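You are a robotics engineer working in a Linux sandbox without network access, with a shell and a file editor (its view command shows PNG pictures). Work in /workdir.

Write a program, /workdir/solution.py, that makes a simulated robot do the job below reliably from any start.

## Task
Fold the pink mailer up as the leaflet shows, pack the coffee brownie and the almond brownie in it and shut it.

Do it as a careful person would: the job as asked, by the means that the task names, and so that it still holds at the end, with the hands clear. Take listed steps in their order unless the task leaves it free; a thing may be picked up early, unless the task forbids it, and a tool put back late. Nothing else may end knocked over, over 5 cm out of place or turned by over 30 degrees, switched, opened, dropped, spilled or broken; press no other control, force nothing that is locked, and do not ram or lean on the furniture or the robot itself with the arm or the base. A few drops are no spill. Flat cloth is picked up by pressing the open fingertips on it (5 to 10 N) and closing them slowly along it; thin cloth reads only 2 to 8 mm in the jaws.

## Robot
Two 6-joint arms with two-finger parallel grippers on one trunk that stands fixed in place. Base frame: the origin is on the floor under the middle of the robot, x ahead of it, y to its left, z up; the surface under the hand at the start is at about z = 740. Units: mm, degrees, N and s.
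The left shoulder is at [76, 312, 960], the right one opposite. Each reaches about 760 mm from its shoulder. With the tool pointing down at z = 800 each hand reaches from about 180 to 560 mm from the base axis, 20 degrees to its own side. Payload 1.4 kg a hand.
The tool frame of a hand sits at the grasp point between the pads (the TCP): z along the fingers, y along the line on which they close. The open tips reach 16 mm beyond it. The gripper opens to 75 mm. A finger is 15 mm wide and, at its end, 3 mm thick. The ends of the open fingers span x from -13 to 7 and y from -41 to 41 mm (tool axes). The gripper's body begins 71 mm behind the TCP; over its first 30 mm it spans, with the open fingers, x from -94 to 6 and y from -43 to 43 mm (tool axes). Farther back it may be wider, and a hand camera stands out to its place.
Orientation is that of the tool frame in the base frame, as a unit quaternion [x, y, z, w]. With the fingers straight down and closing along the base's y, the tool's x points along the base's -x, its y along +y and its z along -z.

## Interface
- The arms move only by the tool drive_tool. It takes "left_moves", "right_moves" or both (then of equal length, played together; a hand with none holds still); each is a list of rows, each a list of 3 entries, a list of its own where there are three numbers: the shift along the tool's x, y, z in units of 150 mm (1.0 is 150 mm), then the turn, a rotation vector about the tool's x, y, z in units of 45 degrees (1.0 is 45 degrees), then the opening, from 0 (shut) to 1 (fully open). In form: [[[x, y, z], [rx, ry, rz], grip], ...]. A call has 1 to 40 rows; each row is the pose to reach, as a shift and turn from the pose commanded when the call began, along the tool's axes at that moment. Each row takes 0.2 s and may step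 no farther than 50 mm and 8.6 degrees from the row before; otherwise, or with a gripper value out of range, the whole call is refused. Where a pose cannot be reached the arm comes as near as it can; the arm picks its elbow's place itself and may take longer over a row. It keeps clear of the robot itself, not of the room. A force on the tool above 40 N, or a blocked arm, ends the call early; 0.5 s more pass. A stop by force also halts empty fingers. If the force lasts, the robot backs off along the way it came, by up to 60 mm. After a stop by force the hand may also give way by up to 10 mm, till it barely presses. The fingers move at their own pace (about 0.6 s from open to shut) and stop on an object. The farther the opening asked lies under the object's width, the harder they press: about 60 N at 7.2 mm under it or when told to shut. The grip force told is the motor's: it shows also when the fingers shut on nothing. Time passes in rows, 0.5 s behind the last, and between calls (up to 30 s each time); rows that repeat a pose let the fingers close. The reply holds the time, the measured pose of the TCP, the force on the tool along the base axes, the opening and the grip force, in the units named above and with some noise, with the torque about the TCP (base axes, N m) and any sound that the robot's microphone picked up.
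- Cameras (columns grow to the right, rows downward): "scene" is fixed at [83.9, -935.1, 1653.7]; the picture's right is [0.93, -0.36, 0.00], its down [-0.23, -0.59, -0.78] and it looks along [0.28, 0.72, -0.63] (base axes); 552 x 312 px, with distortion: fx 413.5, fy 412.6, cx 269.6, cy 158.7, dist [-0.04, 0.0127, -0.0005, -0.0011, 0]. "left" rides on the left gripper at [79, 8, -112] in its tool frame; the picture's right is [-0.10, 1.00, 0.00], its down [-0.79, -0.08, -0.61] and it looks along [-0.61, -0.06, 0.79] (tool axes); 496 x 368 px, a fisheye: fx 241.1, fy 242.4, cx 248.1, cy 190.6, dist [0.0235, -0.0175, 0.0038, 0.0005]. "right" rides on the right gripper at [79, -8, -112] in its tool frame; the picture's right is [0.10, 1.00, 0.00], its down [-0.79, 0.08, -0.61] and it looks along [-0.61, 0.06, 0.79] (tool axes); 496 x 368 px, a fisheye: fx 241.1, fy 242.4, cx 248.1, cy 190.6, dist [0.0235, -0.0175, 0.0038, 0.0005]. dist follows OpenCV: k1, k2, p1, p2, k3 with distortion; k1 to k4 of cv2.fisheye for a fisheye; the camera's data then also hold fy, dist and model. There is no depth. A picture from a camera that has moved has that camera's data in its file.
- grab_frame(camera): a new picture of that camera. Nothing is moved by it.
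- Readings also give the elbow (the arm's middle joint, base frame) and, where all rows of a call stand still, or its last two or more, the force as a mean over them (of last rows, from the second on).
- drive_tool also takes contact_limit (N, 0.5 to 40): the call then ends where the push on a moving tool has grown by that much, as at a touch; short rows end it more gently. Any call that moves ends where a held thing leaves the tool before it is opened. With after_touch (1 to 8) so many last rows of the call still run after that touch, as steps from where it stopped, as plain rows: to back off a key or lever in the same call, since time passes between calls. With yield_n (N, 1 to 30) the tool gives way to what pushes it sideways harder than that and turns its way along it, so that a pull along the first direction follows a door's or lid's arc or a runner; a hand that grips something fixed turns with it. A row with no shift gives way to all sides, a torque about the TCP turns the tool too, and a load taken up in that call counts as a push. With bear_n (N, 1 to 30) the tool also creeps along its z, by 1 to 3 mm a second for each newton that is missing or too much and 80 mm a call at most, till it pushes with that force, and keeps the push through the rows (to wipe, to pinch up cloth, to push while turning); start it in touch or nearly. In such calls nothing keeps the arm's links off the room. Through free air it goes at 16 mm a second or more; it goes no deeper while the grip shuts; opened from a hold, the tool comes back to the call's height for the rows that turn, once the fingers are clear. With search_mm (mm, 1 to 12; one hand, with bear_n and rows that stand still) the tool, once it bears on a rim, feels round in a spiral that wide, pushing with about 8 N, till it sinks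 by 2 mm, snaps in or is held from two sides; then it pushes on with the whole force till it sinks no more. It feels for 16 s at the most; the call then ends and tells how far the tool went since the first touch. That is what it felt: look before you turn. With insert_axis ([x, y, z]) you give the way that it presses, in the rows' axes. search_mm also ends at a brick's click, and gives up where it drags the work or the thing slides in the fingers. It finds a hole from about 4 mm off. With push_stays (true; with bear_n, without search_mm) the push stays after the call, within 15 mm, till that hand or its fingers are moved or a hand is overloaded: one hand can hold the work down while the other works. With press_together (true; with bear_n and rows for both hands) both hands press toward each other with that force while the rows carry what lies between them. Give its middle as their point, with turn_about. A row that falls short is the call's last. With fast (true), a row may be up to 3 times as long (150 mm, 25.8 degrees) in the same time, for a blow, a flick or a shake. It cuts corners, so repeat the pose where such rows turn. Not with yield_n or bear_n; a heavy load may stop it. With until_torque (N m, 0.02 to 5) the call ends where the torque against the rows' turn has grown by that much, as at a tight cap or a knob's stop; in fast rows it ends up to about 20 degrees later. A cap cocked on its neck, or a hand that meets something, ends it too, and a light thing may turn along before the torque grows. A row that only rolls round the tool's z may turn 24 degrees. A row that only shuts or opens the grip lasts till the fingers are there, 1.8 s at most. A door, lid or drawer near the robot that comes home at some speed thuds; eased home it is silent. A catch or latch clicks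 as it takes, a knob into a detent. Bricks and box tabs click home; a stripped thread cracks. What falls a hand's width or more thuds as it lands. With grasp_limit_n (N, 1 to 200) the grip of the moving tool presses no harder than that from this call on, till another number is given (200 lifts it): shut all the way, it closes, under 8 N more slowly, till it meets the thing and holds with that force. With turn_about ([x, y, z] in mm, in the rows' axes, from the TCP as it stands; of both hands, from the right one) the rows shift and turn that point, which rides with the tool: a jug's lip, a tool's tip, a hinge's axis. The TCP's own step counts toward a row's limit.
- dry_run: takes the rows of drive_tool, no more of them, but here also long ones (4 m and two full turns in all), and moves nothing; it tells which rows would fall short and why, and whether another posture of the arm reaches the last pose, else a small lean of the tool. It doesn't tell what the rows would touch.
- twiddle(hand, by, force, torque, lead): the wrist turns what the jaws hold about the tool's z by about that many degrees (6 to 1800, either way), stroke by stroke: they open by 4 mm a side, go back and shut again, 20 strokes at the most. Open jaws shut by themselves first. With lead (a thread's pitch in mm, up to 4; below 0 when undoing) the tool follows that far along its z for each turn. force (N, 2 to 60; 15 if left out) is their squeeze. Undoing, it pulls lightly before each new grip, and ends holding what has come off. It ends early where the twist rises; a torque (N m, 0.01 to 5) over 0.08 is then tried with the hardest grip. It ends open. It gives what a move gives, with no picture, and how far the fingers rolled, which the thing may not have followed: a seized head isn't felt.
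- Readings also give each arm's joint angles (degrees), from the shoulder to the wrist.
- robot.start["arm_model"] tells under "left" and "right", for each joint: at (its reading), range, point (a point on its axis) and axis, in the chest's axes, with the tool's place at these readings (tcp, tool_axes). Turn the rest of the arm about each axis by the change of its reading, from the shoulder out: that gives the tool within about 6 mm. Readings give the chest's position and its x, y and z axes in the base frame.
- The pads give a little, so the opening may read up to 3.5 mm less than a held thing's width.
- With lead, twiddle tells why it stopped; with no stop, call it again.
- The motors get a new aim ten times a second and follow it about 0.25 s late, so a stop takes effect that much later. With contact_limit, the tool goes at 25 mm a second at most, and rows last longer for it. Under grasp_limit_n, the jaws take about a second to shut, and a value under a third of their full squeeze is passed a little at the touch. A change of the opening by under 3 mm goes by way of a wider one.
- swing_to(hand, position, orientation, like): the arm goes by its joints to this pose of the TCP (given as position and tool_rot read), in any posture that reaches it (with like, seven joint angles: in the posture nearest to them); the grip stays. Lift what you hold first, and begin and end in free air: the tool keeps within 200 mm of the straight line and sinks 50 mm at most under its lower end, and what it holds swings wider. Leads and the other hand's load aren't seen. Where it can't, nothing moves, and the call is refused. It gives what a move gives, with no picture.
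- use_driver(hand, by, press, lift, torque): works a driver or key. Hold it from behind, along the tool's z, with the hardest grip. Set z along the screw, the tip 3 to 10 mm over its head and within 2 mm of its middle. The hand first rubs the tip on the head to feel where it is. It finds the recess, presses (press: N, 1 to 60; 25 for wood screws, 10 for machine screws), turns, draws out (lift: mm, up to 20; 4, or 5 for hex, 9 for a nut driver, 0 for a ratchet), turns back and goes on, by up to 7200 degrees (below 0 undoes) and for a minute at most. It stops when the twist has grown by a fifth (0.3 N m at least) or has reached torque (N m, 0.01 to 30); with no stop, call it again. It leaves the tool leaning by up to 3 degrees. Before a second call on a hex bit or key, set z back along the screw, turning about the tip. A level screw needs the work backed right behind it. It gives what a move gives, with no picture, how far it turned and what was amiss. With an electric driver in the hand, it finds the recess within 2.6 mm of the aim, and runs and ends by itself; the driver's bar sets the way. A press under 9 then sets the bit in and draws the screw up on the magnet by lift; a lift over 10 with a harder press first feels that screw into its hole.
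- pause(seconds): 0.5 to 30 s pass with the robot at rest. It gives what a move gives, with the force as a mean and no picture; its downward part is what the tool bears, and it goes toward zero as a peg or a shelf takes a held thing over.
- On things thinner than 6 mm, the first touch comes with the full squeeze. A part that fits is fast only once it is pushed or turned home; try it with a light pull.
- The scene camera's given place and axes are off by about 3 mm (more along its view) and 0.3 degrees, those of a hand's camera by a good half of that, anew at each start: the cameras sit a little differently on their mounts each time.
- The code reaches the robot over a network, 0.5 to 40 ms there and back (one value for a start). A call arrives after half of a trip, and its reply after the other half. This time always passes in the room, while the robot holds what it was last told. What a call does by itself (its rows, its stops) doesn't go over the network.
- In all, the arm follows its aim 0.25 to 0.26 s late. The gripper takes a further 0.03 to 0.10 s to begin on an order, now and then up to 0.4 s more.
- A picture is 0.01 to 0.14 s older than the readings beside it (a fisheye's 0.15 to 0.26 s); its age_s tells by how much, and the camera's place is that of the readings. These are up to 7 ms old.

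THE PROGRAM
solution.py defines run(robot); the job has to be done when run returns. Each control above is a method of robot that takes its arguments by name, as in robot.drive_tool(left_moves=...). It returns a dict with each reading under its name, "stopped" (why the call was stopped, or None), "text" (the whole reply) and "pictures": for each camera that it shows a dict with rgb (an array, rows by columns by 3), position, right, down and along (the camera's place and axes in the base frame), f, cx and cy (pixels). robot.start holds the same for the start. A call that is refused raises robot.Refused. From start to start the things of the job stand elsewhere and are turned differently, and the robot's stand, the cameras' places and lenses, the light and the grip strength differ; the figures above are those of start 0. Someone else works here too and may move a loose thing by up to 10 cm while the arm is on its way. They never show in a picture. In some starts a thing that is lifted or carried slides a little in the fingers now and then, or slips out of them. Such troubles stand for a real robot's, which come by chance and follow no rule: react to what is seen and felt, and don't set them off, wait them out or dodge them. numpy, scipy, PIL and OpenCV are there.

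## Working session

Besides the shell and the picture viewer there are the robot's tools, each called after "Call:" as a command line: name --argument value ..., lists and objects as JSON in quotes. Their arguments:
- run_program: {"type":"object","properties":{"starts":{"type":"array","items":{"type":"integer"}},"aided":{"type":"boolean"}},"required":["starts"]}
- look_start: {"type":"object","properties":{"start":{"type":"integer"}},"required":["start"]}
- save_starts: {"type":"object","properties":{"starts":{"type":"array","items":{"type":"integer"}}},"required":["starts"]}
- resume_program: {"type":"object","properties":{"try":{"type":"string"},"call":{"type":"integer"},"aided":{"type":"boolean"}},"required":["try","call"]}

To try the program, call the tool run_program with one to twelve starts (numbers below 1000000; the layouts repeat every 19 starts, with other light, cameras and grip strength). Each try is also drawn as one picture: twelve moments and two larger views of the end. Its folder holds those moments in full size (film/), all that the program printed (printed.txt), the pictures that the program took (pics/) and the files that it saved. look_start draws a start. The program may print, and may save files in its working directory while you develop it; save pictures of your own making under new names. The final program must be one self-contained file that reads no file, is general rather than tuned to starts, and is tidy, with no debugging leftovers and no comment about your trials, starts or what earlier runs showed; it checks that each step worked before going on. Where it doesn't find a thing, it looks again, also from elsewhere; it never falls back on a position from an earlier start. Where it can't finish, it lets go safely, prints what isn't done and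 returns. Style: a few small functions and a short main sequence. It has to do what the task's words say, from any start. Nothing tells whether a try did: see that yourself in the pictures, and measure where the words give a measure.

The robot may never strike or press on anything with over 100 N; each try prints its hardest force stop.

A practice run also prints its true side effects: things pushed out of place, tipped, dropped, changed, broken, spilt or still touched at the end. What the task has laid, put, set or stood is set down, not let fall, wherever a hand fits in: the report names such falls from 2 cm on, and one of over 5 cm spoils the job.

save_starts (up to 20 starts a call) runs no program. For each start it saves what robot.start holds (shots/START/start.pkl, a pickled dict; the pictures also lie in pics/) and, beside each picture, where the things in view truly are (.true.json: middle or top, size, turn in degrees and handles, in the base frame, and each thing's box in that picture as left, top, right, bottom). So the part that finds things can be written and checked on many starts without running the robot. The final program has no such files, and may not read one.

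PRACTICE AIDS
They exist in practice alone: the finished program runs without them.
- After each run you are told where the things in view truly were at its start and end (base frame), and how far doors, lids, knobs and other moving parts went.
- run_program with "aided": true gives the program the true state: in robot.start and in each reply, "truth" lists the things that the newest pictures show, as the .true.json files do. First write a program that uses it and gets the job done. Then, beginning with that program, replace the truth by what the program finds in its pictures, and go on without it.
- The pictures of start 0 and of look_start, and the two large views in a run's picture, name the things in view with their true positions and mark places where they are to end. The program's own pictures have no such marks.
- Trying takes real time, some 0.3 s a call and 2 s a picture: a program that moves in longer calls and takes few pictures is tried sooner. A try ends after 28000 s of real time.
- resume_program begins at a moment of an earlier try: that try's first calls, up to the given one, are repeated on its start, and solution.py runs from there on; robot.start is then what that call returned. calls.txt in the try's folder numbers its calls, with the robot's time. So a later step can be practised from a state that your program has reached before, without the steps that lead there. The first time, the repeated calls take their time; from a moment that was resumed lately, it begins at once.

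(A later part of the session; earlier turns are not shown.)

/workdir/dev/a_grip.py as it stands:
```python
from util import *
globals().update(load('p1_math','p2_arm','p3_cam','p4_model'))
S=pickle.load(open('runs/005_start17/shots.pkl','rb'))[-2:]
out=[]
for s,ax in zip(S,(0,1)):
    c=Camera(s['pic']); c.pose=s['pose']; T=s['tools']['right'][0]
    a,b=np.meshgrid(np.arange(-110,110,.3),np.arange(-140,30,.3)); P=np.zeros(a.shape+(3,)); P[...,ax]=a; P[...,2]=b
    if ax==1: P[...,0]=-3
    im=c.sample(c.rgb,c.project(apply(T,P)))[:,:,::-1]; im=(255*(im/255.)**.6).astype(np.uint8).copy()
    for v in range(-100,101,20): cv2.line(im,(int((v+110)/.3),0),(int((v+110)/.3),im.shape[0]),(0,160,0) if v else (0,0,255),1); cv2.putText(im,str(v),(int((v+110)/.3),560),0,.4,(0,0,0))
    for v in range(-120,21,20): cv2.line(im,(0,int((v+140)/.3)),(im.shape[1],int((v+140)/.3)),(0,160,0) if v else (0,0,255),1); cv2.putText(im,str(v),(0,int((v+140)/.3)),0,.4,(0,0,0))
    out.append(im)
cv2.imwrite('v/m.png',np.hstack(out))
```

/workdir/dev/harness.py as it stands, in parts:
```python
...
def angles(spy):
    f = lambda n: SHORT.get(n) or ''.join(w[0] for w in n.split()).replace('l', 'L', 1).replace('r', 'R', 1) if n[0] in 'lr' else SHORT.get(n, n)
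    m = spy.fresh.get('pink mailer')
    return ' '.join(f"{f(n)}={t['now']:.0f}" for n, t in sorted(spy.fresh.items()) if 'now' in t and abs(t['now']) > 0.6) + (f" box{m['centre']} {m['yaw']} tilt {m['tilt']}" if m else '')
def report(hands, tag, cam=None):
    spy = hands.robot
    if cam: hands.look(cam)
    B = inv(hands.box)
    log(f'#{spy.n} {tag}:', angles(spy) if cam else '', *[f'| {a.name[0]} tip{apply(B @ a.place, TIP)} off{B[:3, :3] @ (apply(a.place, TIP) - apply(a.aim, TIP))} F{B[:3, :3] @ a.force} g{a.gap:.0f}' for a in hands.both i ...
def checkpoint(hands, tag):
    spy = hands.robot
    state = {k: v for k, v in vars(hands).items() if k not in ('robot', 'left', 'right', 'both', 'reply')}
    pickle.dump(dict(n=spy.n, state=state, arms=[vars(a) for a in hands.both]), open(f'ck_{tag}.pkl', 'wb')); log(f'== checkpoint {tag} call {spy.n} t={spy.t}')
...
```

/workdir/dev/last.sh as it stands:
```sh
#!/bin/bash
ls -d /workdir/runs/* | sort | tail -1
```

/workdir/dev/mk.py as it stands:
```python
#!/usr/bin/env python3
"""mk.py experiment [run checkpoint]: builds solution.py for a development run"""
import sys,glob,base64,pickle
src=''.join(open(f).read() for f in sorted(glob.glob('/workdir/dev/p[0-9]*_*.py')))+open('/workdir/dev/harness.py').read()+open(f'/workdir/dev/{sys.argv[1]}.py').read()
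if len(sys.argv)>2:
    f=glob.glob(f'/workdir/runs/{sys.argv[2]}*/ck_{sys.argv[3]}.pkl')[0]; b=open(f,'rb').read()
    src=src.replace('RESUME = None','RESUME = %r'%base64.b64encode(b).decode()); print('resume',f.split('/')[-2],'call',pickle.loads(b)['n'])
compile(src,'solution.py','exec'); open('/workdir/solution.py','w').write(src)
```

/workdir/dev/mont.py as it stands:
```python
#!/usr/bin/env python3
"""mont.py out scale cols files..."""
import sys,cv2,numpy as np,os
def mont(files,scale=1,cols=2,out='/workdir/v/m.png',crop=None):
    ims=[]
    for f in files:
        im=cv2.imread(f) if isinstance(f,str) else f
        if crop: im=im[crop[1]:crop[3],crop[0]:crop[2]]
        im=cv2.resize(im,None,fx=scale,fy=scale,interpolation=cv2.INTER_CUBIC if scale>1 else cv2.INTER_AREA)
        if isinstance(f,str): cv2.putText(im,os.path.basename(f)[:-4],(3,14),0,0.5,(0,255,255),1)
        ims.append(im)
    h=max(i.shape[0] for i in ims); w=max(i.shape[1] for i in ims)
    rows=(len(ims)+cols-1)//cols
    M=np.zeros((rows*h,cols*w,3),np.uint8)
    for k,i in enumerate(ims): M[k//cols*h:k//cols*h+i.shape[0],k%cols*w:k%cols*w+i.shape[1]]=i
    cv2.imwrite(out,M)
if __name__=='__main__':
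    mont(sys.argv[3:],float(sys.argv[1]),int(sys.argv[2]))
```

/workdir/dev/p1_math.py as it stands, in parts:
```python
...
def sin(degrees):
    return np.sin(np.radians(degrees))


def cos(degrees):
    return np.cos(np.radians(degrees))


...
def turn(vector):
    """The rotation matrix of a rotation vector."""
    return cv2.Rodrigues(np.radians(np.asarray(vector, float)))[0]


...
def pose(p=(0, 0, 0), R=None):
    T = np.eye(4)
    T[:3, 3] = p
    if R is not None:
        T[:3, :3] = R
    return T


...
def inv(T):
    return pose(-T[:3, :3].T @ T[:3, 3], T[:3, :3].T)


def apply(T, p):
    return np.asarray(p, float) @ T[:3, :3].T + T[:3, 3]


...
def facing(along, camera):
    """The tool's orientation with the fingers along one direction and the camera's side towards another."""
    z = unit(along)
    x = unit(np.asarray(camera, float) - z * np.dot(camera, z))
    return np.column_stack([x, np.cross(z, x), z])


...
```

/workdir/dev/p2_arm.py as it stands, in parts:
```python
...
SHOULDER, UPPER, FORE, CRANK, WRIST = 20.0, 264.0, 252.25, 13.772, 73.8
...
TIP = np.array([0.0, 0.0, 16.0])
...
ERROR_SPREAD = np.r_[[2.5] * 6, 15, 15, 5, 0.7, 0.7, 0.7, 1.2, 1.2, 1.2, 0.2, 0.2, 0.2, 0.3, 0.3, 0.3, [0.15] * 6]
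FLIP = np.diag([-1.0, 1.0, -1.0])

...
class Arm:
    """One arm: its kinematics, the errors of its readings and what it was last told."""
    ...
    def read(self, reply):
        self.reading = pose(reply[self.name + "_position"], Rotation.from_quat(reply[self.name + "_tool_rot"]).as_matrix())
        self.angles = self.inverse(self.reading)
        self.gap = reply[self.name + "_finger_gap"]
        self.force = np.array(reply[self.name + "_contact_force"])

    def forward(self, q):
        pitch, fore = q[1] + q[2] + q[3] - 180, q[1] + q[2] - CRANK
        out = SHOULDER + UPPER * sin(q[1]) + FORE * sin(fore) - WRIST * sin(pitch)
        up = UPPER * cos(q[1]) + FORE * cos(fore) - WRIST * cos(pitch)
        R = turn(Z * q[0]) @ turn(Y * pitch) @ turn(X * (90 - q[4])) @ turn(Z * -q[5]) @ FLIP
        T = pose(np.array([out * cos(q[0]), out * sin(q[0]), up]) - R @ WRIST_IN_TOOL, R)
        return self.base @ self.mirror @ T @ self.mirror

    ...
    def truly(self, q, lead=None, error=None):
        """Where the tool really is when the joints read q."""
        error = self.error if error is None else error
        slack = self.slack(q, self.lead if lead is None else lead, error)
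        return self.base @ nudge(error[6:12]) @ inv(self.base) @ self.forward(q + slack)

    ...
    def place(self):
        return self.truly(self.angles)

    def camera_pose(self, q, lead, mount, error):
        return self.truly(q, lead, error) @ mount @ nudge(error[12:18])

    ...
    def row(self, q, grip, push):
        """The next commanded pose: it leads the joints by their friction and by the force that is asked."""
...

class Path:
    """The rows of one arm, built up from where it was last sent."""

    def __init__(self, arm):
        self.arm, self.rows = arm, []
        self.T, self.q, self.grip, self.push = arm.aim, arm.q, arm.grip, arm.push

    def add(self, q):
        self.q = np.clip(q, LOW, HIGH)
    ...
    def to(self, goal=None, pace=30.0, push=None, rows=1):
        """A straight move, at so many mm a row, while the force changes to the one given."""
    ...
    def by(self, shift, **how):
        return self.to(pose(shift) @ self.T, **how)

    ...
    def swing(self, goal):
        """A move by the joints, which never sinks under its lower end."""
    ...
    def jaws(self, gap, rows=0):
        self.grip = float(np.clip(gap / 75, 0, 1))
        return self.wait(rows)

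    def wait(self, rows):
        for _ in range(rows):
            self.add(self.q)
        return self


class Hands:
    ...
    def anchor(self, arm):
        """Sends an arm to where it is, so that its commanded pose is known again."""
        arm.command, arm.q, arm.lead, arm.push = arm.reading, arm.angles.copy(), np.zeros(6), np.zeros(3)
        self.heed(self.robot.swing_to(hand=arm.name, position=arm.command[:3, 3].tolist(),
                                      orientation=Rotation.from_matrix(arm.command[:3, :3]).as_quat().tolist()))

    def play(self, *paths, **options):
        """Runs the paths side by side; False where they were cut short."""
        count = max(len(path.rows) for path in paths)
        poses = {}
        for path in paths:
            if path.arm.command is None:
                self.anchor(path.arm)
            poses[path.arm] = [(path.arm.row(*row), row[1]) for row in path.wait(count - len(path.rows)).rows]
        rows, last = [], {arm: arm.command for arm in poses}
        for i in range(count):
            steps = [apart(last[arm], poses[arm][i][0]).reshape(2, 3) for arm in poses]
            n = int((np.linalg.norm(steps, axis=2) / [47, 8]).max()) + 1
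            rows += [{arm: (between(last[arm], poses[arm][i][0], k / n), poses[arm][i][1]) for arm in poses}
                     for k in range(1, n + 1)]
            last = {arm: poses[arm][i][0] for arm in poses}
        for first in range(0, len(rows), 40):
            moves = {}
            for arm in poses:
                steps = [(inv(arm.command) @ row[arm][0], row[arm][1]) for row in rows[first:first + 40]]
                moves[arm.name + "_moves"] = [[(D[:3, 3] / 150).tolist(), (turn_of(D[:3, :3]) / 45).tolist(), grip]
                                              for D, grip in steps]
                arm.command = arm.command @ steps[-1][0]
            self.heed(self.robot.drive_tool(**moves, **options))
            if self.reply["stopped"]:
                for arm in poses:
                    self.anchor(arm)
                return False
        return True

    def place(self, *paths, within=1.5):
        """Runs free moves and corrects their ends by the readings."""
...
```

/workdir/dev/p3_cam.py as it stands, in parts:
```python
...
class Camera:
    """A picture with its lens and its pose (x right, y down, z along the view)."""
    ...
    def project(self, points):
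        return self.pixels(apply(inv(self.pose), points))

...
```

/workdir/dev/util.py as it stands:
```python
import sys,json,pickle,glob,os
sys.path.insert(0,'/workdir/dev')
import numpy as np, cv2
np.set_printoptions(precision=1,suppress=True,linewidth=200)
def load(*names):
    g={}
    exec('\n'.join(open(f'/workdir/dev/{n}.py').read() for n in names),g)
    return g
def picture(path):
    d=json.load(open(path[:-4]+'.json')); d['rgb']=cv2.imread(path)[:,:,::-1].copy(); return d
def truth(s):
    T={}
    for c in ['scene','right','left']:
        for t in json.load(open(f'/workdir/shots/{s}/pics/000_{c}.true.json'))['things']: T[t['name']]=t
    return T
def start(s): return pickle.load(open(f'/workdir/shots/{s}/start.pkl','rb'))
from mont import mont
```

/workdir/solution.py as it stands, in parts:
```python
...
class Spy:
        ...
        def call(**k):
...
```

Call:
resume_program --try "005_start17" --call 47 --aided true

```text
start 17: the program ran to its end; ended at 122 s after 31 calls; force stops 0; side effects: post box is still touched; picture: runs/006_start17/film.png
truly, at the start (base frame, mm): pink mailer middle [384.0, -31.0, 741.0], turned -90.0 degrees; coffee brownie middle [540.0, 257.0, 750.0], turned 69.0 degrees; pink mailer inside top [388.0, -31.0, 743.0], turned -90.0 degrees; almond brownie middle [364.0, -406.0, 750.0], turned -140.0 degrees; pink mailer right front ear middle [293.0, -154.0, 741.0], turned to -0.0 degrees (shut 90.0, open 0.0); pink mailer right outer wall middle [385.0, -161.0, 741.0], turned to 0.0 degrees (shut 90.0, open 0.0); pink mailer right wall top middle [385.0, -196.0, 741.0], turned to 0.0 degrees (shut 90.0, open 0.0); pink mailer right inner wall middle [385.0, -231.0, 741.0], turned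 to 0.0 degrees (shut 90.0, open 0.0); pink mailer front wall middle [291.0, -32.0, 741.0], turned to 0.0 degrees (shut 90.0, open 0.0); pink mailer right back ear middle [476.0, -153.0, 741.0], turned to 0.0 degrees (shut 90.0, open 0.0); pink mailer back wall middle [477.0, -31.0, 741.0], turned to -0.0 degrees (shut 90.0, open 0.0); pink mailer left front ear middle [291.0, 90.0, 741.0], turned to -0.0 degrees (shut 90.0, open 0.0); pink mailer left outer wall middle [383.0, 99.0, 741.0], turned to 0.0 degrees (shut 90.0, open 0.0); pink mailer right lid wing middle [570.0, -141.0, 741.0], turned to 0.0 degrees (shut 90.0, open 0.0); pink mailer left inner wall middle [382.0, 168.0, 741.0], turned to 0.0 degrees (shut 90.0, open 0.0); pink mailer lid middle [568.0, -30.0, 741.0], turned to -0.0 degrees (shut 90.0, open 0.0)
truly, at the end (base frame, mm): pink mailer middle [385.0, -32.0, 741.0], turned -89.0 degrees; coffee brownie middle [540.0, 257.0, 750.0], turned 69.0 degrees; pink mailer inside top [389.0, -32.0, 743.0], turned -89.0 degrees; almond brownie middle [364.0, -406.0, 750.0], turned -140.0 degrees; pink mailer left outer wall middle [383.0, 98.0, 741.0], turned to 0.0 degrees (shut 90.0, open 0.0); pink mailer left back ear middle [474.0, 92.0, 742.0], turned to 0.0 degrees (shut 90.0, open 0.0); pink mailer back wall middle [478.0, -30.0, 741.0], turned to 0.0 degrees (shut 90.0, open 0.0); pink mailer left wall top middle [382.0, 133.0, 742.0], turned to -0.0 degrees (shut 90.0, open 0.0); pink mailer front wall middle [292.0, -33.0, 742.0], turned to 1.2 degrees (shut 90.0, open 0.0); pink mailer right front ear middle [295.0, -156.0, 742.0], turned to 0.0 degrees (shut 90.0, open 0.0); pink mailer left inner wall middle [381.0, 167.0, 742.0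], turned to -0.0 degrees (shut 90.0, open 0.0); pink mailer left front ear middle [291.0, 89.0, 742.0], turned to 0.0 degrees (shut 90.0, open 0.0); pink mailer right outer wall middle [387.0, -162.0, 742.0], turned to 0.0 degrees (shut 90.0, open 0.0); pink mailer left lid wing middle [568.0, 81.0, 741.0], turned to 0.0 degrees (shut 90.0, open 0.0); pink mailer lid middle [569.0, -29.0, 742.0], turned to -0.0 degrees (shut 90.0, open 0.0); pink mailer right wall top middle [387.0, -197.0, 742.0], turned to -0.0 degrees (shut 90.0, open 0.0)
truly, parts that move: pink mailer right front ear turns from 90 (shut) to 0 (open) degrees: -0 at the start, -0 to -0 on the way, 0 at the end; pink mailer right outer wall turns from 90 (shut) to 0 (open) degrees: 0 at the start, 0 to 0 on the way, 0 at the end; pink mailer right wall top turns from 90 (shut) to 0 (open) degrees: 0 at the start, 0 to 0 on the way, -0 at the end; pink mailer right inner wall turns from 90 (shut) to 0 (open) degrees: 0 at the start, 0 to 0 on the way, -0 at the end; pink mailer front wall turns from 90 (shut) to 0 (open) degrees: 0 at the start, 0 to 1.3 on the way, 1.2 at the end; pink mailer right back ear turns from 90 (shut) to 0 (open) degrees: 0 at the start, 0 to 0 on the way, 0 at the end; pink mailer back wall turns from 90 (shut) to 0 (open) degrees: -0 at the start, -0 to -0 on the way, 0 at the end; pink mailer left front ear turns from 90 (shut) to 0 (open) degrees: -0 at the start, -0 to -0 on the way, 0 at the end
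```

```bash
cd /workdir; d=$(dev/last.sh); echo $d; cat $d/log.txt; ls $d/pics | grep png | tr '\n' ' '
```

```text
/workdir/runs/006_start17
[  7.   30.9 122.4  14.9  26.2 108.3] 6.711640710024369
#52 side:  box[384.0, -31.0, 741.0] -90.0 tilt 0 | l tip[-111.7    1.5  151.3] off[0.3 0.2 1.2] F[-1.6  4.4 -2.9] g0 | r tip[19.8  2.1 31.1] off[0.1 1.9 0.4] F[ 1.2 -5.3  1.1] g0
#57 side:  box[384.0, -31.0, 741.0] -90.0 tilt 0 | l tip[-111.6    1.1  151.4] off[ 0.4 -0.3  1.3] F[-2.2  4.1 -2.6] g0 | r tip[21.5  3.8 31.5] off[-1.2  2.1  2. ] F[-1.5  4.  -2. ] g0
[ 56.   27.2 129.1  17.3 101.7 -35.2]
#61 down:  box[384.0, -31.0, 741.0] -90.0 tilt 0 | l tip[-68.6  34.7   1.2] off[-3.7 -0.4 -0.3] F[-1.4 -0.4 14.7] g0 | r tip[  58.1 -116.6    4.7] off[ 0.1 -0.9  0.4] F[ 0.2 -1.8  5. ] g40
== checkpoint down call 61 t=102.6
#63 pushed:  box[384.0, -32.0, 741.0] -89.0 tilt 0 | l tip[-68.6  34.8   1.1] off[-3.7 -0.3 -0.4] F[-1.3  0.6 15.8] g0 | r tip[  56.7 -104.8    4.9] off[-1.4  0.1  0.5] F[ 1.7 -4.4  3. ] g40
#65 arc 8: F=1 box[385.0, -32.0, 741.0] -89.0 tilt 0 | l tip[-68.4  35.    1.1] off[-3.5 -0.1 -0.4] F[-1.4 -0.6 15.7] g0 | r tip[ 48.7 -87.   20.2] off[-9.4 17.5  7.5] F[-1.  -0.5 -2.2] g40
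#67 arc 20: F=1 box[385.0, -32.0, 741.0] -89.0 tilt 0 | l tip[-68.4  35.    1.1] off[-3.5 -0.1 -0.4] F[-2.   0.4 14.9] g0 | r tip[ 46.7 -83.   31.8] off[-11.2  18.3   6.1] F[-0.7 -0.6 -3.3] g40
#69 arc 40: F=1 box[385.0, -32.0, 741.0] -89.0 tilt 0 | l tip[-68.4  35.    1.1] off[-3.5 -0.1 -0.4] F[-1.2 -0.2 14.9] g0 | r tip[ 53.6 -80.2  47.5] off[-4.3 10.2  2.9] F[-0.2 -0.9 -2.8] g40
#71 arc 60: F=1 box[385.0, -32.0, 741.0] -89.0 tilt 0 | l tip[-68.4  35.    1.1] off[-3.5 -0.1 -0.4] F[-0.9  0.  15.6] g0 | r tip[ 53.5 -63.1  61.7] off[-4.5 10.5  2.9] F[ 0.1 -0.1 -2.8] g40
#73 upright: F=1 box[385.0, -32.0, 741.0] -89.0 tilt 0 | l tip[-68.4  35.    1.1] off[-3.5 -0.1 -0.4] F[-1.2  0.  15.4] g0 | r tip[ 54.7 -41.9  49.8] off[-3.1  1.6 -0.7] F[ 3.7 -4.2  1. ] g40
== checkpoint up call 74 t=114.0
#76 released: F=1 box[385.0, -32.0, 741.0] -89.0 tilt 0 | l tip[-68.4  35.    1.1] off[-3.4 -0.1 -0.4] F[-1.3 -0.2 14.7] g0 | r tip[ 59.5 -72.8  96.4] off[0.1 1.9 1.6] F[ 1.1  0.8 -2.5] g75
#78 later: F=1 box[385.0, -32.0, 741.0] -89.0 tilt 0 | l tip[-68.4  35.    1.1] off[-3.4 -0.1 -0.4] F[-1.3 -0.2 14.7] g0 | r tip[ 59.5 -72.8  96.4] off[0.1 1.9 1.6] F[ 1.1  0.8 -2.5] g75
wall 61 sim 122.3
065_left.png 071_left.png 076_right.png 078_right.png 081_right.png 083_right.png 085_right.png 088_right.png 090_right.png 091_scene.png 093_right.png 096_right.png 
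```

```bash
cd /workdir; sed -i "s#runs/005_start17/shots.pkl','rb'))\[-2:\]#runs/006_start17/shots.pkl','rb'))[:2]#" dev/a_grip.py; python3 dev/a_grip.py; cp v/m.png v/m2.png; python3 - <<'E'
import sys; sys.path.insert(0,'dev')
from util import *
mont([f'runs/006_start17/pics/{n}_right.png' for n in ('076','078','081')],2,3,crop=(130,70,370,260))
E
```

```text
(no output)
```

View /workdir/v/m2.png

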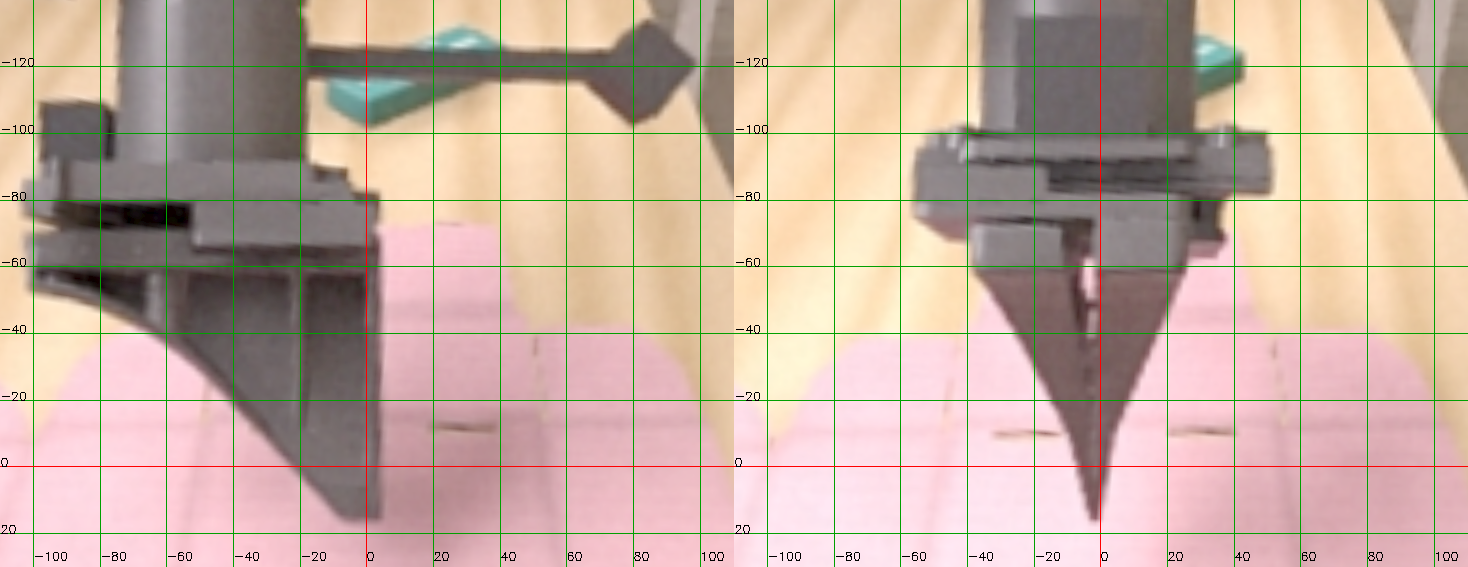

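View /workdir/v/m.png

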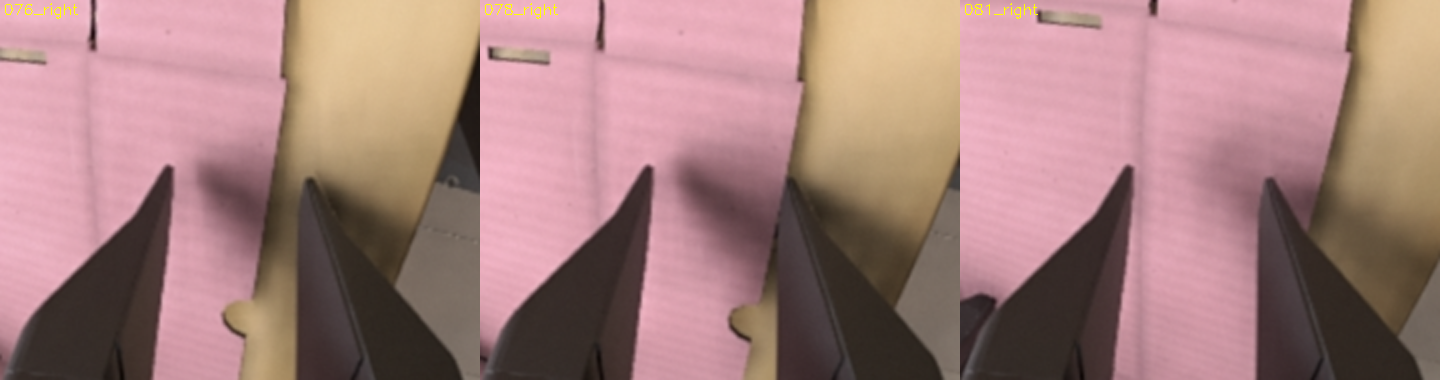

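```bash
cd /workdir
cat > dev/e3.py <<'E'
def at(hands, p, along=-Z, camera=-Y, tip=TIP):
    R = facing(along, camera); return hands.box @ pose(np.asarray(p, float) - R @ tip, R)
def experiment(hands):
    L, R = hands.both; B = hands.box[:3, :3]
    hold = lambda z: at(hands, (35, 30, z), (0, 0, -1), (-1, 0, 0))
    hands.place(Path(L).jaws(45).swing(hold(100)).to(hold(10)))
    hands.play(Path(L).to(hold(1.5), push=-Z * 20, pace=4))
    checkpoint(hands, 'held')
    gap = 40
    def lift(p, tilt):
        return at(hands, p, (0, sin(tilt), -cos(tilt)), (1, 0, 0), np.array([-3, gap / 2, 16]))
    first = True
    for tilt, F, down in [(8, 8, 1), (30, 8, 1), (50, 8, 1), (50, 10, 8)]:
        p = Path(R).jaws(gap)
        hands.place((p.swing(lift((35, -135, 40), tilt)) if first else p.by(Z * 20).to(lift((35, -135, 20), tilt))).to(lift((35, -135, 6), tilt))); first = False
        hands.play(Path(R).to(lift((35, -135, -1), tilt), push=-Z * down, pace=4).wait(1).to(lift((35, -124.5, -1), tilt), pace=3).to(push=B @ [0, F, -down], rows=3).wait(2)); report(hands, f'pushed {tilt} {F}', 'right')
        hands.play(Path(R).to(push=B @ [0, F, 0]).by(Z * 3, pace=1).wait(1)); report(hands, f'up3', 'right')
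        hands.play(Path(R).by(Z * 7, pace=1.5).wait(1)); report(hands, f'up10', 'right')
        if hands.robot.fresh.get('front wall', {}).get('now', 0) > 5: checkpoint(hands, 'lifted'); break
        hands.play(Path(R).to(push=[0, 0, 0]))
E
python3 dev/mk.py e3 005 cal
```

```text
resume 005_start17 call 47
```

Call:
resume_program --try "005_start17" --call 47 --aided true

```text
start 17: the program ran to its end; ended at 102 s after 18 calls; force stops 0; side effects: none; picture: runs/007_start17/film.png
truly, at the start (base frame, mm): pink mailer middle [384.0, -31.0, 741.0], turned -90.0 degrees; coffee brownie middle [540.0, 257.0, 750.0], turned 69.0 degrees; pink mailer inside top [388.0, -31.0, 743.0], turned -90.0 degrees; almond brownie middle [364.0, -406.0, 750.0], turned -140.0 degrees; pink mailer right front ear middle [293.0, -154.0, 741.0], turned to -0.0 degrees (shut 90.0, open 0.0); pink mailer right outer wall middle [385.0, -161.0, 741.0], turned to 0.0 degrees (shut 90.0, open 0.0); pink mailer right wall top middle [385.0, -196.0, 741.0], turned to 0.0 degrees (shut 90.0, open 0.0); pink mailer right inner wall middle [385.0, -231.0, 741.0], turned to 0.0 degrees (shut 90.0, open 0.0); pink mailer front wall middle [291.0, -32.0, 741.0], turned to 0.0 degrees (shut 90.0, open 0.0); pink mailer right back ear middle [476.0, -153.0, 741.0], turned to 0.0 degrees (shut 90.0, open 0.0); pink mailer back wall middle [477.0, -31.0, 741.0], turned to -0.0 degrees (shut 90.0, open 0.0); pink mailer left front ear middle [291.0, 90.0, 741.0], turned to -0.0 degrees (shut 90.0, open 0.0); pink mailer left outer wall middle [383.0, 99.0, 741.0], turned to 0.0 degrees (shut 90.0, open 0.0); pink mailer right lid wing middle [570.0, -141.0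, 741.0], turned to 0.0 degrees (shut 90.0, open 0.0); pink mailer left inner wall middle [382.0, 168.0, 741.0], turned to 0.0 degrees (shut 90.0, open 0.0); pink mailer lid middle [568.0, -30.0, 741.0], turned to -0.0 degrees (shut 90.0, open 0.0)
truly, at the end (base frame, mm): pink mailer middle [384.0, -31.0, 741.0], turned -90.0 degrees; coffee brownie middle [540.0, 257.0, 750.0], turned 69.0 degrees; pink mailer inside top [388.0, -31.0, 743.0], turned -90.0 degrees; almond brownie middle [364.0, -406.0, 750.0], turned -140.0 degrees; pink mailer back wall middle [477.0, -30.0, 742.0], turned to 0.0 degrees (shut 90.0, open 0.0); pink mailer front wall middle [291.0, -32.0, 742.0], turned to 0.0 degrees (shut 90.0, open 0.0); pink mailer right inner wall middle [385.0, -230.0, 742.0], turned to -0.0 degrees (shut 90.0, open 0.0); pink mailer right outer wall middle [385.0, -161.0, 742.0], turned to 0.0 degrees (shut 90.0, open 0.0); pink mailer right wall top middle [385.0, -196.0, 742.0], turned to -0.0 degrees (shut 90.0, open 0.0); pink mailer right back ear middle [476.0, -153.0, 742.0], turned to 0.0 degrees (shut 90.0, open 0.0); pink mailer right front ear middle [293.0, -154.0, 742.0], turned to 0.0 degrees (shut 90.0, open 0.0); pink mailer left outer wall middle [383.0, 99.0, 742.0], turned to 0.0 degrees (shut 90.0, open 0.0); pink mailer left back ear middle [475.0, 92.0, 742.0], turned to 0.0 degrees (shut 90.0, open 0.0); pink mailer lid middle [568.0, -30.0, 742.0], turned to -0.0 degrees (shut 90.0, open 0.0); pink mailer left front ear middle [291.0, 91.0, 742.0], turned to 0.0 degrees (shut 90.0, open 0.0); pink mailer left wall top middle [383.0, 134.0, 742.0], turned to -0.0 degrees (shut 90.0, open 0.0)
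truly, parts that move: pink mailer right front ear turns from 90 (shut) to 0 (open) degrees: -0 at the start, -0 to -0 on the way, 0 at the end; pink mailer right outer wall turns from 90 (shut) to 0 (open) degrees: 0 at the start, 0 to 0 on the way, 0 at the end; pink mailer right wall top turns from 90 (shut) to 0 (open) degrees: 0 at the start, 0 to 0 on the way, -0 at the end; pink mailer right inner wall turns from 90 (shut) to 0 (open) degrees: 0 at the start, 0 to 0 on the way, -0 at the end; pink mailer front wall turns from 90 (shut) to 0 (open) degrees: 0 at the start, 0 to 0 on the way, 0 at the end; pink mailer right back ear turns from 90 (shut) to 0 (open) degrees: 0 at the start, 0 to 0 on the way, 0 at the end; pink mailer back wall turns from 90 (shut) to 0 (open) degrees: -0 at the start, -0 to -0 on the way, 0 at the end; pink mailer left front ear turns from 90 (shut) to 0 (open) degrees: -0 at the start, -0 to -0 on the way, 0 at the end
^^^^^^^^^^^^^^^^^^^^^^^^^^^^^^^^^^^^^^^^^^^^^^
                                  orientation=Rotation.from_matrix(arm.command[:3, :3]).as_quat().tolist()))
                                  ^^^^^^^^^^^^^^^^^^^^^^^^^^^^^^^^^^^^^^^^^^^^^^^^^^^^^^^^^^^^^^^^^^^^^^^^^
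  File "solution.py", line 523, in call
    r = getattr(s.robot, name)(**k); s.n += 1; s.note(r)
           ~~~~~~~~~~~~^^
Refused: it found no way there; nothing moved
```

```bash
cd /workdir; d=$(dev/last.sh); echo $d; cat $d/log.txt; ls $d/pics | grep png | tr '\n' ' '
```

```text
/workdir/runs/007_start17
== checkpoint held call 52 t=90.6
  #53 t=93.4 ['right hand out of reach, approached as far as the arm can: row 11 (row 11: the arm would meet the other arm; short by 25.0 mm and 5.0 degrees)', 'the right forearm leant on something, up to 10 N']
  #54 t=94.3 ['the right forearm leant on something, up to 14 N']
  #55 t=95.3 ['the right forearm leant on something, up to 15 N']
  #56 t=96.2 ['the right forearm leant on something, up to 15 N']
  #57 t=97.6 ['right hand out of reach, approached as far as the arm can: row 4 (row 4: the arm would meet the other arm; short by 17.0 mm and 2.0 degrees)', 'the right forearm leant on something, up to 16 N']
#58 pushed 8 8:  box[384.0, -31.0, 741.0] -90.0 tilt 0 | l tip[20.  13.8  1.3] off[-0.4 -3.5  1.2] F[ 0.2 -4.2 28.8] g45 | r tip[192.4 -33.5  89.6] off[156.1  72.5  87.7] F[9.6 0.5 5.1] g40
  #59 t=98.6 ['right hand out of reach, approached as far as the arm can: row 2 (row 2: the arm would meet the other arm; short by 13.0 mm and 2.0 degrees)', 'the right forearm leant on something, up to 15 N']
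#60 up3:  box[384.0, -31.0, 741.0] -90.0 tilt 0 | l tip[20.  13.8  1.3] off[-0.4 -3.5  1.2] F[ 1.3 -4.5 27.5] g45 | r tip[192.5 -33.6  89.4] off[156.1  72.4  84.7] F[ 8.6 -0.7  4.4] g40
  #61 t=99.8 ['right hand out of reach, approached as far as the arm can: row 3 (row 3: the arm would meet the other arm; short by 4.0 mm and 0.0 degrees)', 'the right forearm leant on something, up to 15 N']
#62 up10:  box[384.0, -31.0, 741.0] -90.0 tilt 0 | l tip[20.  13.8  1.3] off[-0.4 -3.5  1.2] F[ 0.8 -4.7 29.3] g45 | r tip[192.4 -33.5  89.4] off[156.1  72.5  77.7] F[ 8.6 -0.7  4.4] g40
  #63 t=100.8 ['right hand out of reach, approached as far as the arm can: row 2 (row 2: the arm would meet the other arm; short by 15.0 mm and 3.0 degrees)', 'the right forearm leant on something, up to 17 N']
  #64 STOPPED stopped in row 5 (right hand): the arm was blocked (forearm on the other arm); the commanded pose is now the measured one
  #64 t=102.2 ['the left forearm leant on something, up to 43 N', 'hardest press of base, trunk or arm so far: 43 N', 'stops so far: 1', 'stopped in row 5 (right hand): the arm was blocked (forearm on the other arm); the commanded pose is now the measured one']
Traceback (most recent call last):
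  File "solution.py", line 568, in run
    try: experiment(hands)
         ~~~~~~~~~~^^^^^^^
  File "solution.py", line 585, in experiment
    hands.place((p.swing(lift((35, -135, 40), tilt)) if first else p.by(Z * 20).to(lift((35, -135, 20), tilt))).to(lift((35, -135, 6), tilt))); first = False
    ~~~~~~~~~~~^^^^^^^^^^^^^^^^^^^^^^^^^^^^^^^^^^^^^^^^^^^^^^^^^^^^^^^^^^^^^^^^^^^^^^^^^^^^^^^^^^^^^^^^^^^^^^^^^^^^^^^^^^^^^^^^^^^^^^^^^^^^^^^
  File "solution.py", line 325, in place
    if not self.play(*[path.wait(2) for path in paths]):
           ~~~~~~~~~^^^^^^^^^^^^^^^^^^^^^^^^^^^^^^^^^^^
  File "solution.py", line 317, in play
    self.anchor(arm)
    ~~~~~~~~~~~^^^^^
  File "solution.py", line 289, in anchor
    self.heed(self.robot.swing_to(hand=arm.name, position=arm.command[:3, 3].tolist(),
              ~~~~~~~~~~~~~~~~~~~^^^^^^^^^^^^^^^^^^^^^^^^^^^^^^^^^^^^^^^^^^^^^^^^^^^^^
  File "solution.py", line 523, in call
    r = getattr(s.robot, name)(**k); s.n += 1; s.note(r)
Refused: it found no way there; nothing moved

wall 28 sim 102.2
073_right.png 076_right.png 078_right.png 
```

```bash
cd /workdir
python3 - <<'E'
s=open('dev/p2_arm.py').read()
s=s.replace('''    def camera_pose(self''','''    def balls(self, q, gap):
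        """Spheres (x, y, z, radius) that cover the arm from the shoulder to the fingertips."""
        T = self.truly(q)
        shift = T @ inv(self.forward(q))
        pitch, fore = q[1] + q[2] + q[3], q[1] + q[2] - CRANK
        shoulder = np.array([SHOULDER, 0, 0])
        elbow = shoulder + UPPER * np.array([sin(q[1]), 0, cos(q[1])])
        knuckle = elbow + FORE * np.array([sin(fore), 0, cos(fore)])
        wrist = knuckle + WRIST * np.array([sin(pitch), 0, cos(pitch)])
        crook = elbow + 60 * np.array([-cos(q[1] + q[2]), 0, sin(q[1] + q[2])])
        links = np.vstack([np.linspace(shoulder, elbow, 7), np.linspace(crook, knuckle, 8),
                           wrist + np.outer([0, 50], [-cos(pitch), 0, sin(pitch)])])
        links = apply(shift @ self.base @ self.mirror @ pose(R=turn(Z * q[0])), links)
        fingers = [FINGER[:, :3] * [1, s, 1] + [0, s * gap / 2, 0] for s in (1, -1)]
        return np.c_[np.vstack([links, apply(T, np.vstack([HAND[:, :3], *fingers]))]),
                     np.r_[[38] * 6, 48, 46, [32] * 6, 42, 36, 36, HAND[:, 3], FINGER[:, 3], FINGER[:, 3]]]

    def camera_pose(self''')
s=s.replace('''FLIP = np''','''HAND = np.array([(-44, 0, -135, 32), (-44, 0, -108, 32), (80, 0, -118, 19), (45, 0, -121, 9), (15, 0, -121, 9)]
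                + [(x, y, -83, 17) for x in (-84, -60, -36, -10) for y in (-36, -12, 12, 36)], float)
FINGER = np.array([(1.5, 1, 14.5, 1.8), (-6, 1, 14.5, 1.8), (1, 2, 4, 2.5), (-15, 2, 4, 2.5), (0, 3.5, -9, 4), (-13, 3.5, -9, 4),
                   (-26, 3.5, -9, 4), (-3, 6.5, -24, 7), (-20, 6.5, -24, 7), (-36, 6.5, -24, 7), (-6, 11, -42, 11),
                   (-27, 11, -42, 11), (-48, 11, -42, 11), (-8, 17, -60, 13), (-34, 17, -60, 13), (-60, 15, -58, 13), (-86, 12, -62, 12)])
FLIP = np''')
s=s.replace('''                for arm in poses:
                    self.anchor(arm)
                return False''','''                for arm in poses:
                    arm.rest()
                return False''')
s=s.replace('''        arm.command, arm.q, arm.lead, arm.push = arm.reading, arm.angles.copy(), np.zeros(6), np.zeros(3)
''','''        arm.rest()
''')
s=s.replace('''    def forward(self, q):''','''    def rest(self):
        self.command, self.q, self.lead, self.push = self.reading, self.angles, np.zeros(6), np.zeros(3)

    def forward(self, q):''')
open('dev/p2_arm.py','w').write(s)
E
cat > dev/a_balls.py <<'E'
from util import *
globals().update(load('p1_math','p2_arm','p3_cam','p4_model'))
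out=[]
for s in (5,17):
    st=start(s); c=Camera(st['pictures']['scene']); im=cv2.resize(c.rgb[:,:,::-1],None,fx=2.6,fy=2.6,interpolation=cv2.INTER_CUBIC)
    for h in('left','right'):
        a=Arm(st,h); Bs=a.balls(a.q,75)
        for b,p in zip(Bs,c.project(Bs[:,:3])):
            cv2.circle(im,tuple(((p+.5)*2.6).astype(int)),int(2.6*b[3]*c.focal[0]/np.linalg.norm(b[:3]-c.pose[:3,3])),(0,255,0),1)
    for z in (893,):
        P=c.project(np.array([(x,y,z) for x,y in[(-100,-400),(130,-400),(130,400),(-100,400)]],float)); cv2.polylines(im,[((P+.5)*2.6).astype(np.int32)],True,(0,0,255))
    out.append(im[:,:800] if s==5 else im[:,636:])
cv2.imwrite('v/m.png',np.hstack(out))
E
python3 dev/a_balls.py
```

```text
(no output)
```

View /workdir/v/m.png

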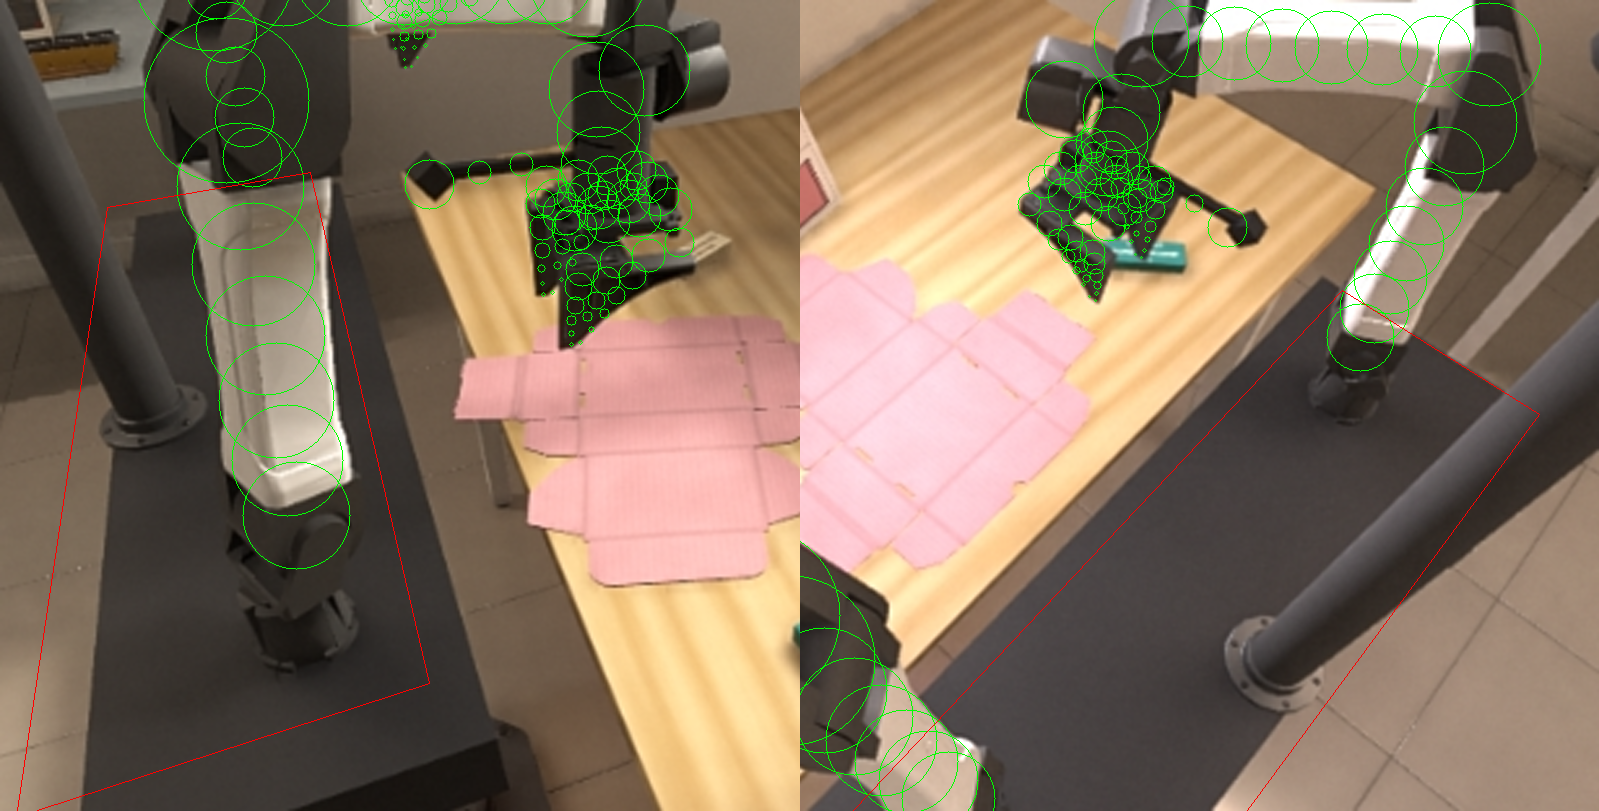

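```bash
cd /workdir; python3 - <<'E'
import sys; sys.path.insert(0,'dev')
from util import *
globals().update(load('p1_math','p2_arm','p3_cam'))
from scipy.optimize import least_squares
obs=[(5,(497/2.6-.5,742/2.6-.5)),(12,(224,274)),(13,(672-552+0,1211-936))]
cs=[(Camera(start(s)['pictures']['scene']),p) for s,p in obs[:2]]
r=least_squares(lambda x:np.concatenate([c.project(x)-p for c,p in cs]),[130,-400,850.]); print(r.x,r.fun)
s=open('dev/p2_arm.py').read()
s=s.replace("np.outer([0, 50],","np.outer([0, 45, 75],").replace("42, 36, 36, HAND","42, 36, 36, 34, HAND")
s=s.replace('''class Path:''','''def clearance(a, b):
    """The least distance between two sets of spheres."""
    return (np.linalg.norm(a[:, None, :3] - b[None, :, :3], axis=2) - a[:, None, 3] - b[None, :, 3]).min()


class Path:''')
open('dev/p2_arm.py','w').write(s)
E
cat > dev/dry.py <<'E'
#!/usr/bin/env python3
"""Runs the built solution.py on an ideal arm (no physics, no pictures); reports limits and clearances per call."""
import sys,os; sys.path.insert(0,'/workdir/dev')
from util import *
def make(G,st):
    class Fake:
        start=st
        class Refused(Exception): pass
    H=G['Hands']
    def play(self,*paths,**o):
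        n=max(len(p.rows) for p in paths); worst=dict(arms=999,table=999,trunk=999,limit=99); at={}
        for p in paths: p.wait(n-len(p.rows))
        for i in range(n):
            for p in paths:
                p.arm.row(*p.rows[i]); p.arm.angles=p.arm.q; p.arm.gap=p.arm.grip*75; p.arm.reading=p.arm.forward(p.arm.q)
            B=[a.balls(a.q,a.grip*75) for a in self.both]; A=np.vstack([b[7:] for b in B])
            v=dict(arms=G['clearance'](*B),table=(A[:,2]-A[:,3]-740)[A[:,3]>3].min(),
                   trunk=(np.linalg.norm(np.maximum(0,abs(A[:,:3]-[10,0,830])-[140,420,32]),axis=1)-A[:,3]).min(),
                   limit=min(min((p.arm.q-G['LOW']).min(),(G['HIGH']-p.arm.q).min(),p.arm.q[2]-21) for p in paths))
            for k in v:
                if v[k]<worst[k]: worst[k]=v[k]; at[k]=i
        self.robot.t+=n*.2+.5
        bad={k:(round(float(worst[k])),at[k]) for k,l in dict(arms=15,table=2,trunk=15,limit=.01).items() if worst[k]<l}
        if bad:
            f=sys._getframe(1)
            while f.f_code.co_name in('place','play'): f=f.f_back
            print('  !',f.f_code.co_name,SRC[f.f_lineno-1].strip()[:70],bad,'of',n,*[p.arm.q.round() for p in paths if 'limit' in bad])
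        if G.get('SNAP'): G['SNAP'](self)
        return True
    H.play=play; H.place=lambda self,*p,**k: play(self,*p); H.look=lambda self,n: None
    G['log']=lambda *a: None; G['report']=lambda *a,**k: None; G['checkpoint']=lambda *a: None; G['sight']=lambda *a: True
    Fake.pause=lambda s,**k: dict(text='')
    return Fake()
SRC=open('/workdir/solution.py').read().split('\n')
if __name__=='__main__':
    G={}; exec(compile('\n'.join(SRC),'solution.py','exec'),G); s=int(sys.argv[1]); st=start(s); st['truth']=list(truth(s).values())
    G['DRY']=True; hands=G['begin'](make(G,st)); G['experiment'](hands); print('dry ok, time',round(hands.robot.t))
E
python3 - <<'E'
s=open('/workdir/dev/e3.py').read()
s=s.replace("at(hands, (35, 30, z), (0, 0, -1), (-1, 0, 0))","at(hands, (-10, 30, z), (0.45, 0, -1), (-1, 0, 0))").replace("35, -135","30, -135").replace("35, -124.5","30, -124.5")
open('/workdir/dev/e3.py','w').write(s)
E
python3 dev/mk.py e3 005 cal; python3 dev/dry.py 17
```

```text
[ 198.2  541.6 -658.3] [ 3.3 -0.1 -3.4 -0.2]
resume 005_start17 call 47
  ! <lambda>  {'arms': (-6, 13)} of 18
  ! experiment hands.play(Path(R).to(lift((30, -135, -1), tilt), push=-Z * down, pace {'trunk': (13, 1)} of 12
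  ! <lambda>  {'trunk': (-32, 5)} of 6
  ! experiment hands.play(Path(R).to(lift((30, -135, -1), tilt), push=-Z * down, pace {'trunk': (-32, 0)} of 12
  ! experiment hands.play(Path(R).to(push=B @ [0, F, 0]).by(Z * 3, pace=1).wait(1));  {'trunk': (-27, 3)} of 5
  ! experiment hands.play(Path(R).by(Z * 7, pace=1.5).wait(1)); report(hands, f'up10' {'trunk': (-27, 3)} of 6
  ! experiment hands.play(Path(R).to(push=[0, 0, 0])) {'trunk': (-27, 0)} of 3
  ! <lambda>  {'trunk': (-32, 2)} of 3
  ! experiment hands.play(Path(R).to(lift((30, -135, -1), tilt), push=-Z * down, pace {'trunk': (-32, 0)} of 14
  ! experiment hands.play(Path(R).to(push=B @ [0, F, 0]).by(Z * 3, pace=1).wait(1));  {'trunk': (-27, 5)} of 7
  ! experiment hands.play(Path(R).by(Z * 7, pace=1.5).wait(1)); report(hands, f'up10' {'trunk': (-28, 3)} of 6
  ! experiment hands.play(Path(R).to(push=[0, 0, 0])) {'trunk': (-27, 0)} of 4
dry ok, time 45
```

```bash
cd /workdir; python3 - <<'E'
import sys; sys.path.insert(0,'dev')
from util import *
globals().update(load('p1_math','p2_arm','p3_cam'))
from scipy.optimize import least_squares
obs=[(5,(497/2.6-.5,742/2.6-.5)),(17,(445,106.3)),(12,(224,274))]
cs=[(Camera(start(s)['pictures']['scene']),p) for s,p in obs]
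r=least_squares(lambda x:np.concatenate([c.project(x)-p for c,p in cs]),[130,-400,850.]); print(r.x,r.fun)
E
cat > dev/e3.py <<'E'
def at(hands, p, along=-Z, camera=-Y, tip=TIP):
    R = facing(along, camera); return hands.box @ pose(np.asarray(p, float) - R @ tip, R)
def experiment(hands):
    L, R = hands.both; B = hands.box[:3, :3]
    hold = lambda z: at(hands, (-10, 30, z), (.45, 0, -1), (-1, 0, 0))
    hands.place(Path(L).jaws(45).swing(hold(100)).to(hold(10)))
    hands.play(Path(L).to(hold(1.5), push=-Z * 20, pace=4))
    gap = 40
    for name, edge, inward, cam, tilt, F, down in [('front wall', (30, -124.5, 0), Y, X, 8, 8, 1), ('right front ear', (153, -85, 0), -X, -Y, 15, 5, 1), ('right back ear', (153, 85, 0), -X, -Y, 45, 5, 1), ('right inner wall', (230.4, 0, 0), -X, -Y, 50, 8, 8)]:
        def lift(out, z):
            along = inward * sin(tilt) - Z * cos(tilt); s = -np.sign(facing(along, cam)[:, 1] @ inward)
            return at(hands, edge - inward * out + Z * z, along, cam, np.array([-3, s * gap / 2, 16]))
        p = Path(R).jaws(gap)
        if name == 'front wall': p.swing(at(hands, (130, -130, 90), -Z, X))
        else: p.by(-B @ last * 15).by(Z * 70).swing(lift(10, 70))
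        last = inward
        hands.place(p.to(lift(10, 40)).to(lift(10, 6)))
        hands.play(Path(R).to(lift(10, -1), push=-Z * down, pace=4).wait(1).to(lift(0, -1), pace=3).to(push=B @ inward * F - Z * down, rows=3).wait(2)); report(hands, f'{name} pushed {tilt} {F}', 'right')
        hands.play(Path(R).to(push=B @ inward * F).by(Z * 3, pace=1).wait(1)); report(hands, f'up3', 'right')
        hands.play(Path(R).by(Z * 7, pace=1.5).wait(1)); report(hands, f'up10', 'right')
        hands.play(Path(R).by(Z * 10 + B @ inward * 3, pace=2).wait(1)); report(hands, f'up20', 'right')
        hands.play(Path(R).to(push=[0, 0, 0]))
    report(hands, 'end', 'scene')
E
python3 dev/mk.py e3 005 cal; python3 dev/dry.py 17
```

```text
[ 161.8 -444.5  844.1] [  3.9   9.5  -0.4   1.2  -2.6 -10.1]
resume 005_start17 call 47
  ! <lambda>  {'arms': (1, 8)} of 23
dry ok, time 59
```

```bash
cd /workdir; sed -i "s/in('place','play')/in('place','play','<lambda>')/" dev/dry.py; sed -i "s/\[10,0,830\])-\[140,420,32\]/[10,0,820])-[150,445,35]/" dev/dry.py; sed -i 's/(-10, 30, z), (.45/(-25, 30, z), (.45/' dev/e3.py; python3 dev/mk.py e3 005 cal; python3 dev/dry.py 17
```

```text
resume 005_start17 call 47
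  ! experiment hands.place(p.to(lift(10, 40)).to(lift(10, 6))) {'arms': (9, 7)} of 23
dry ok, time 59
```

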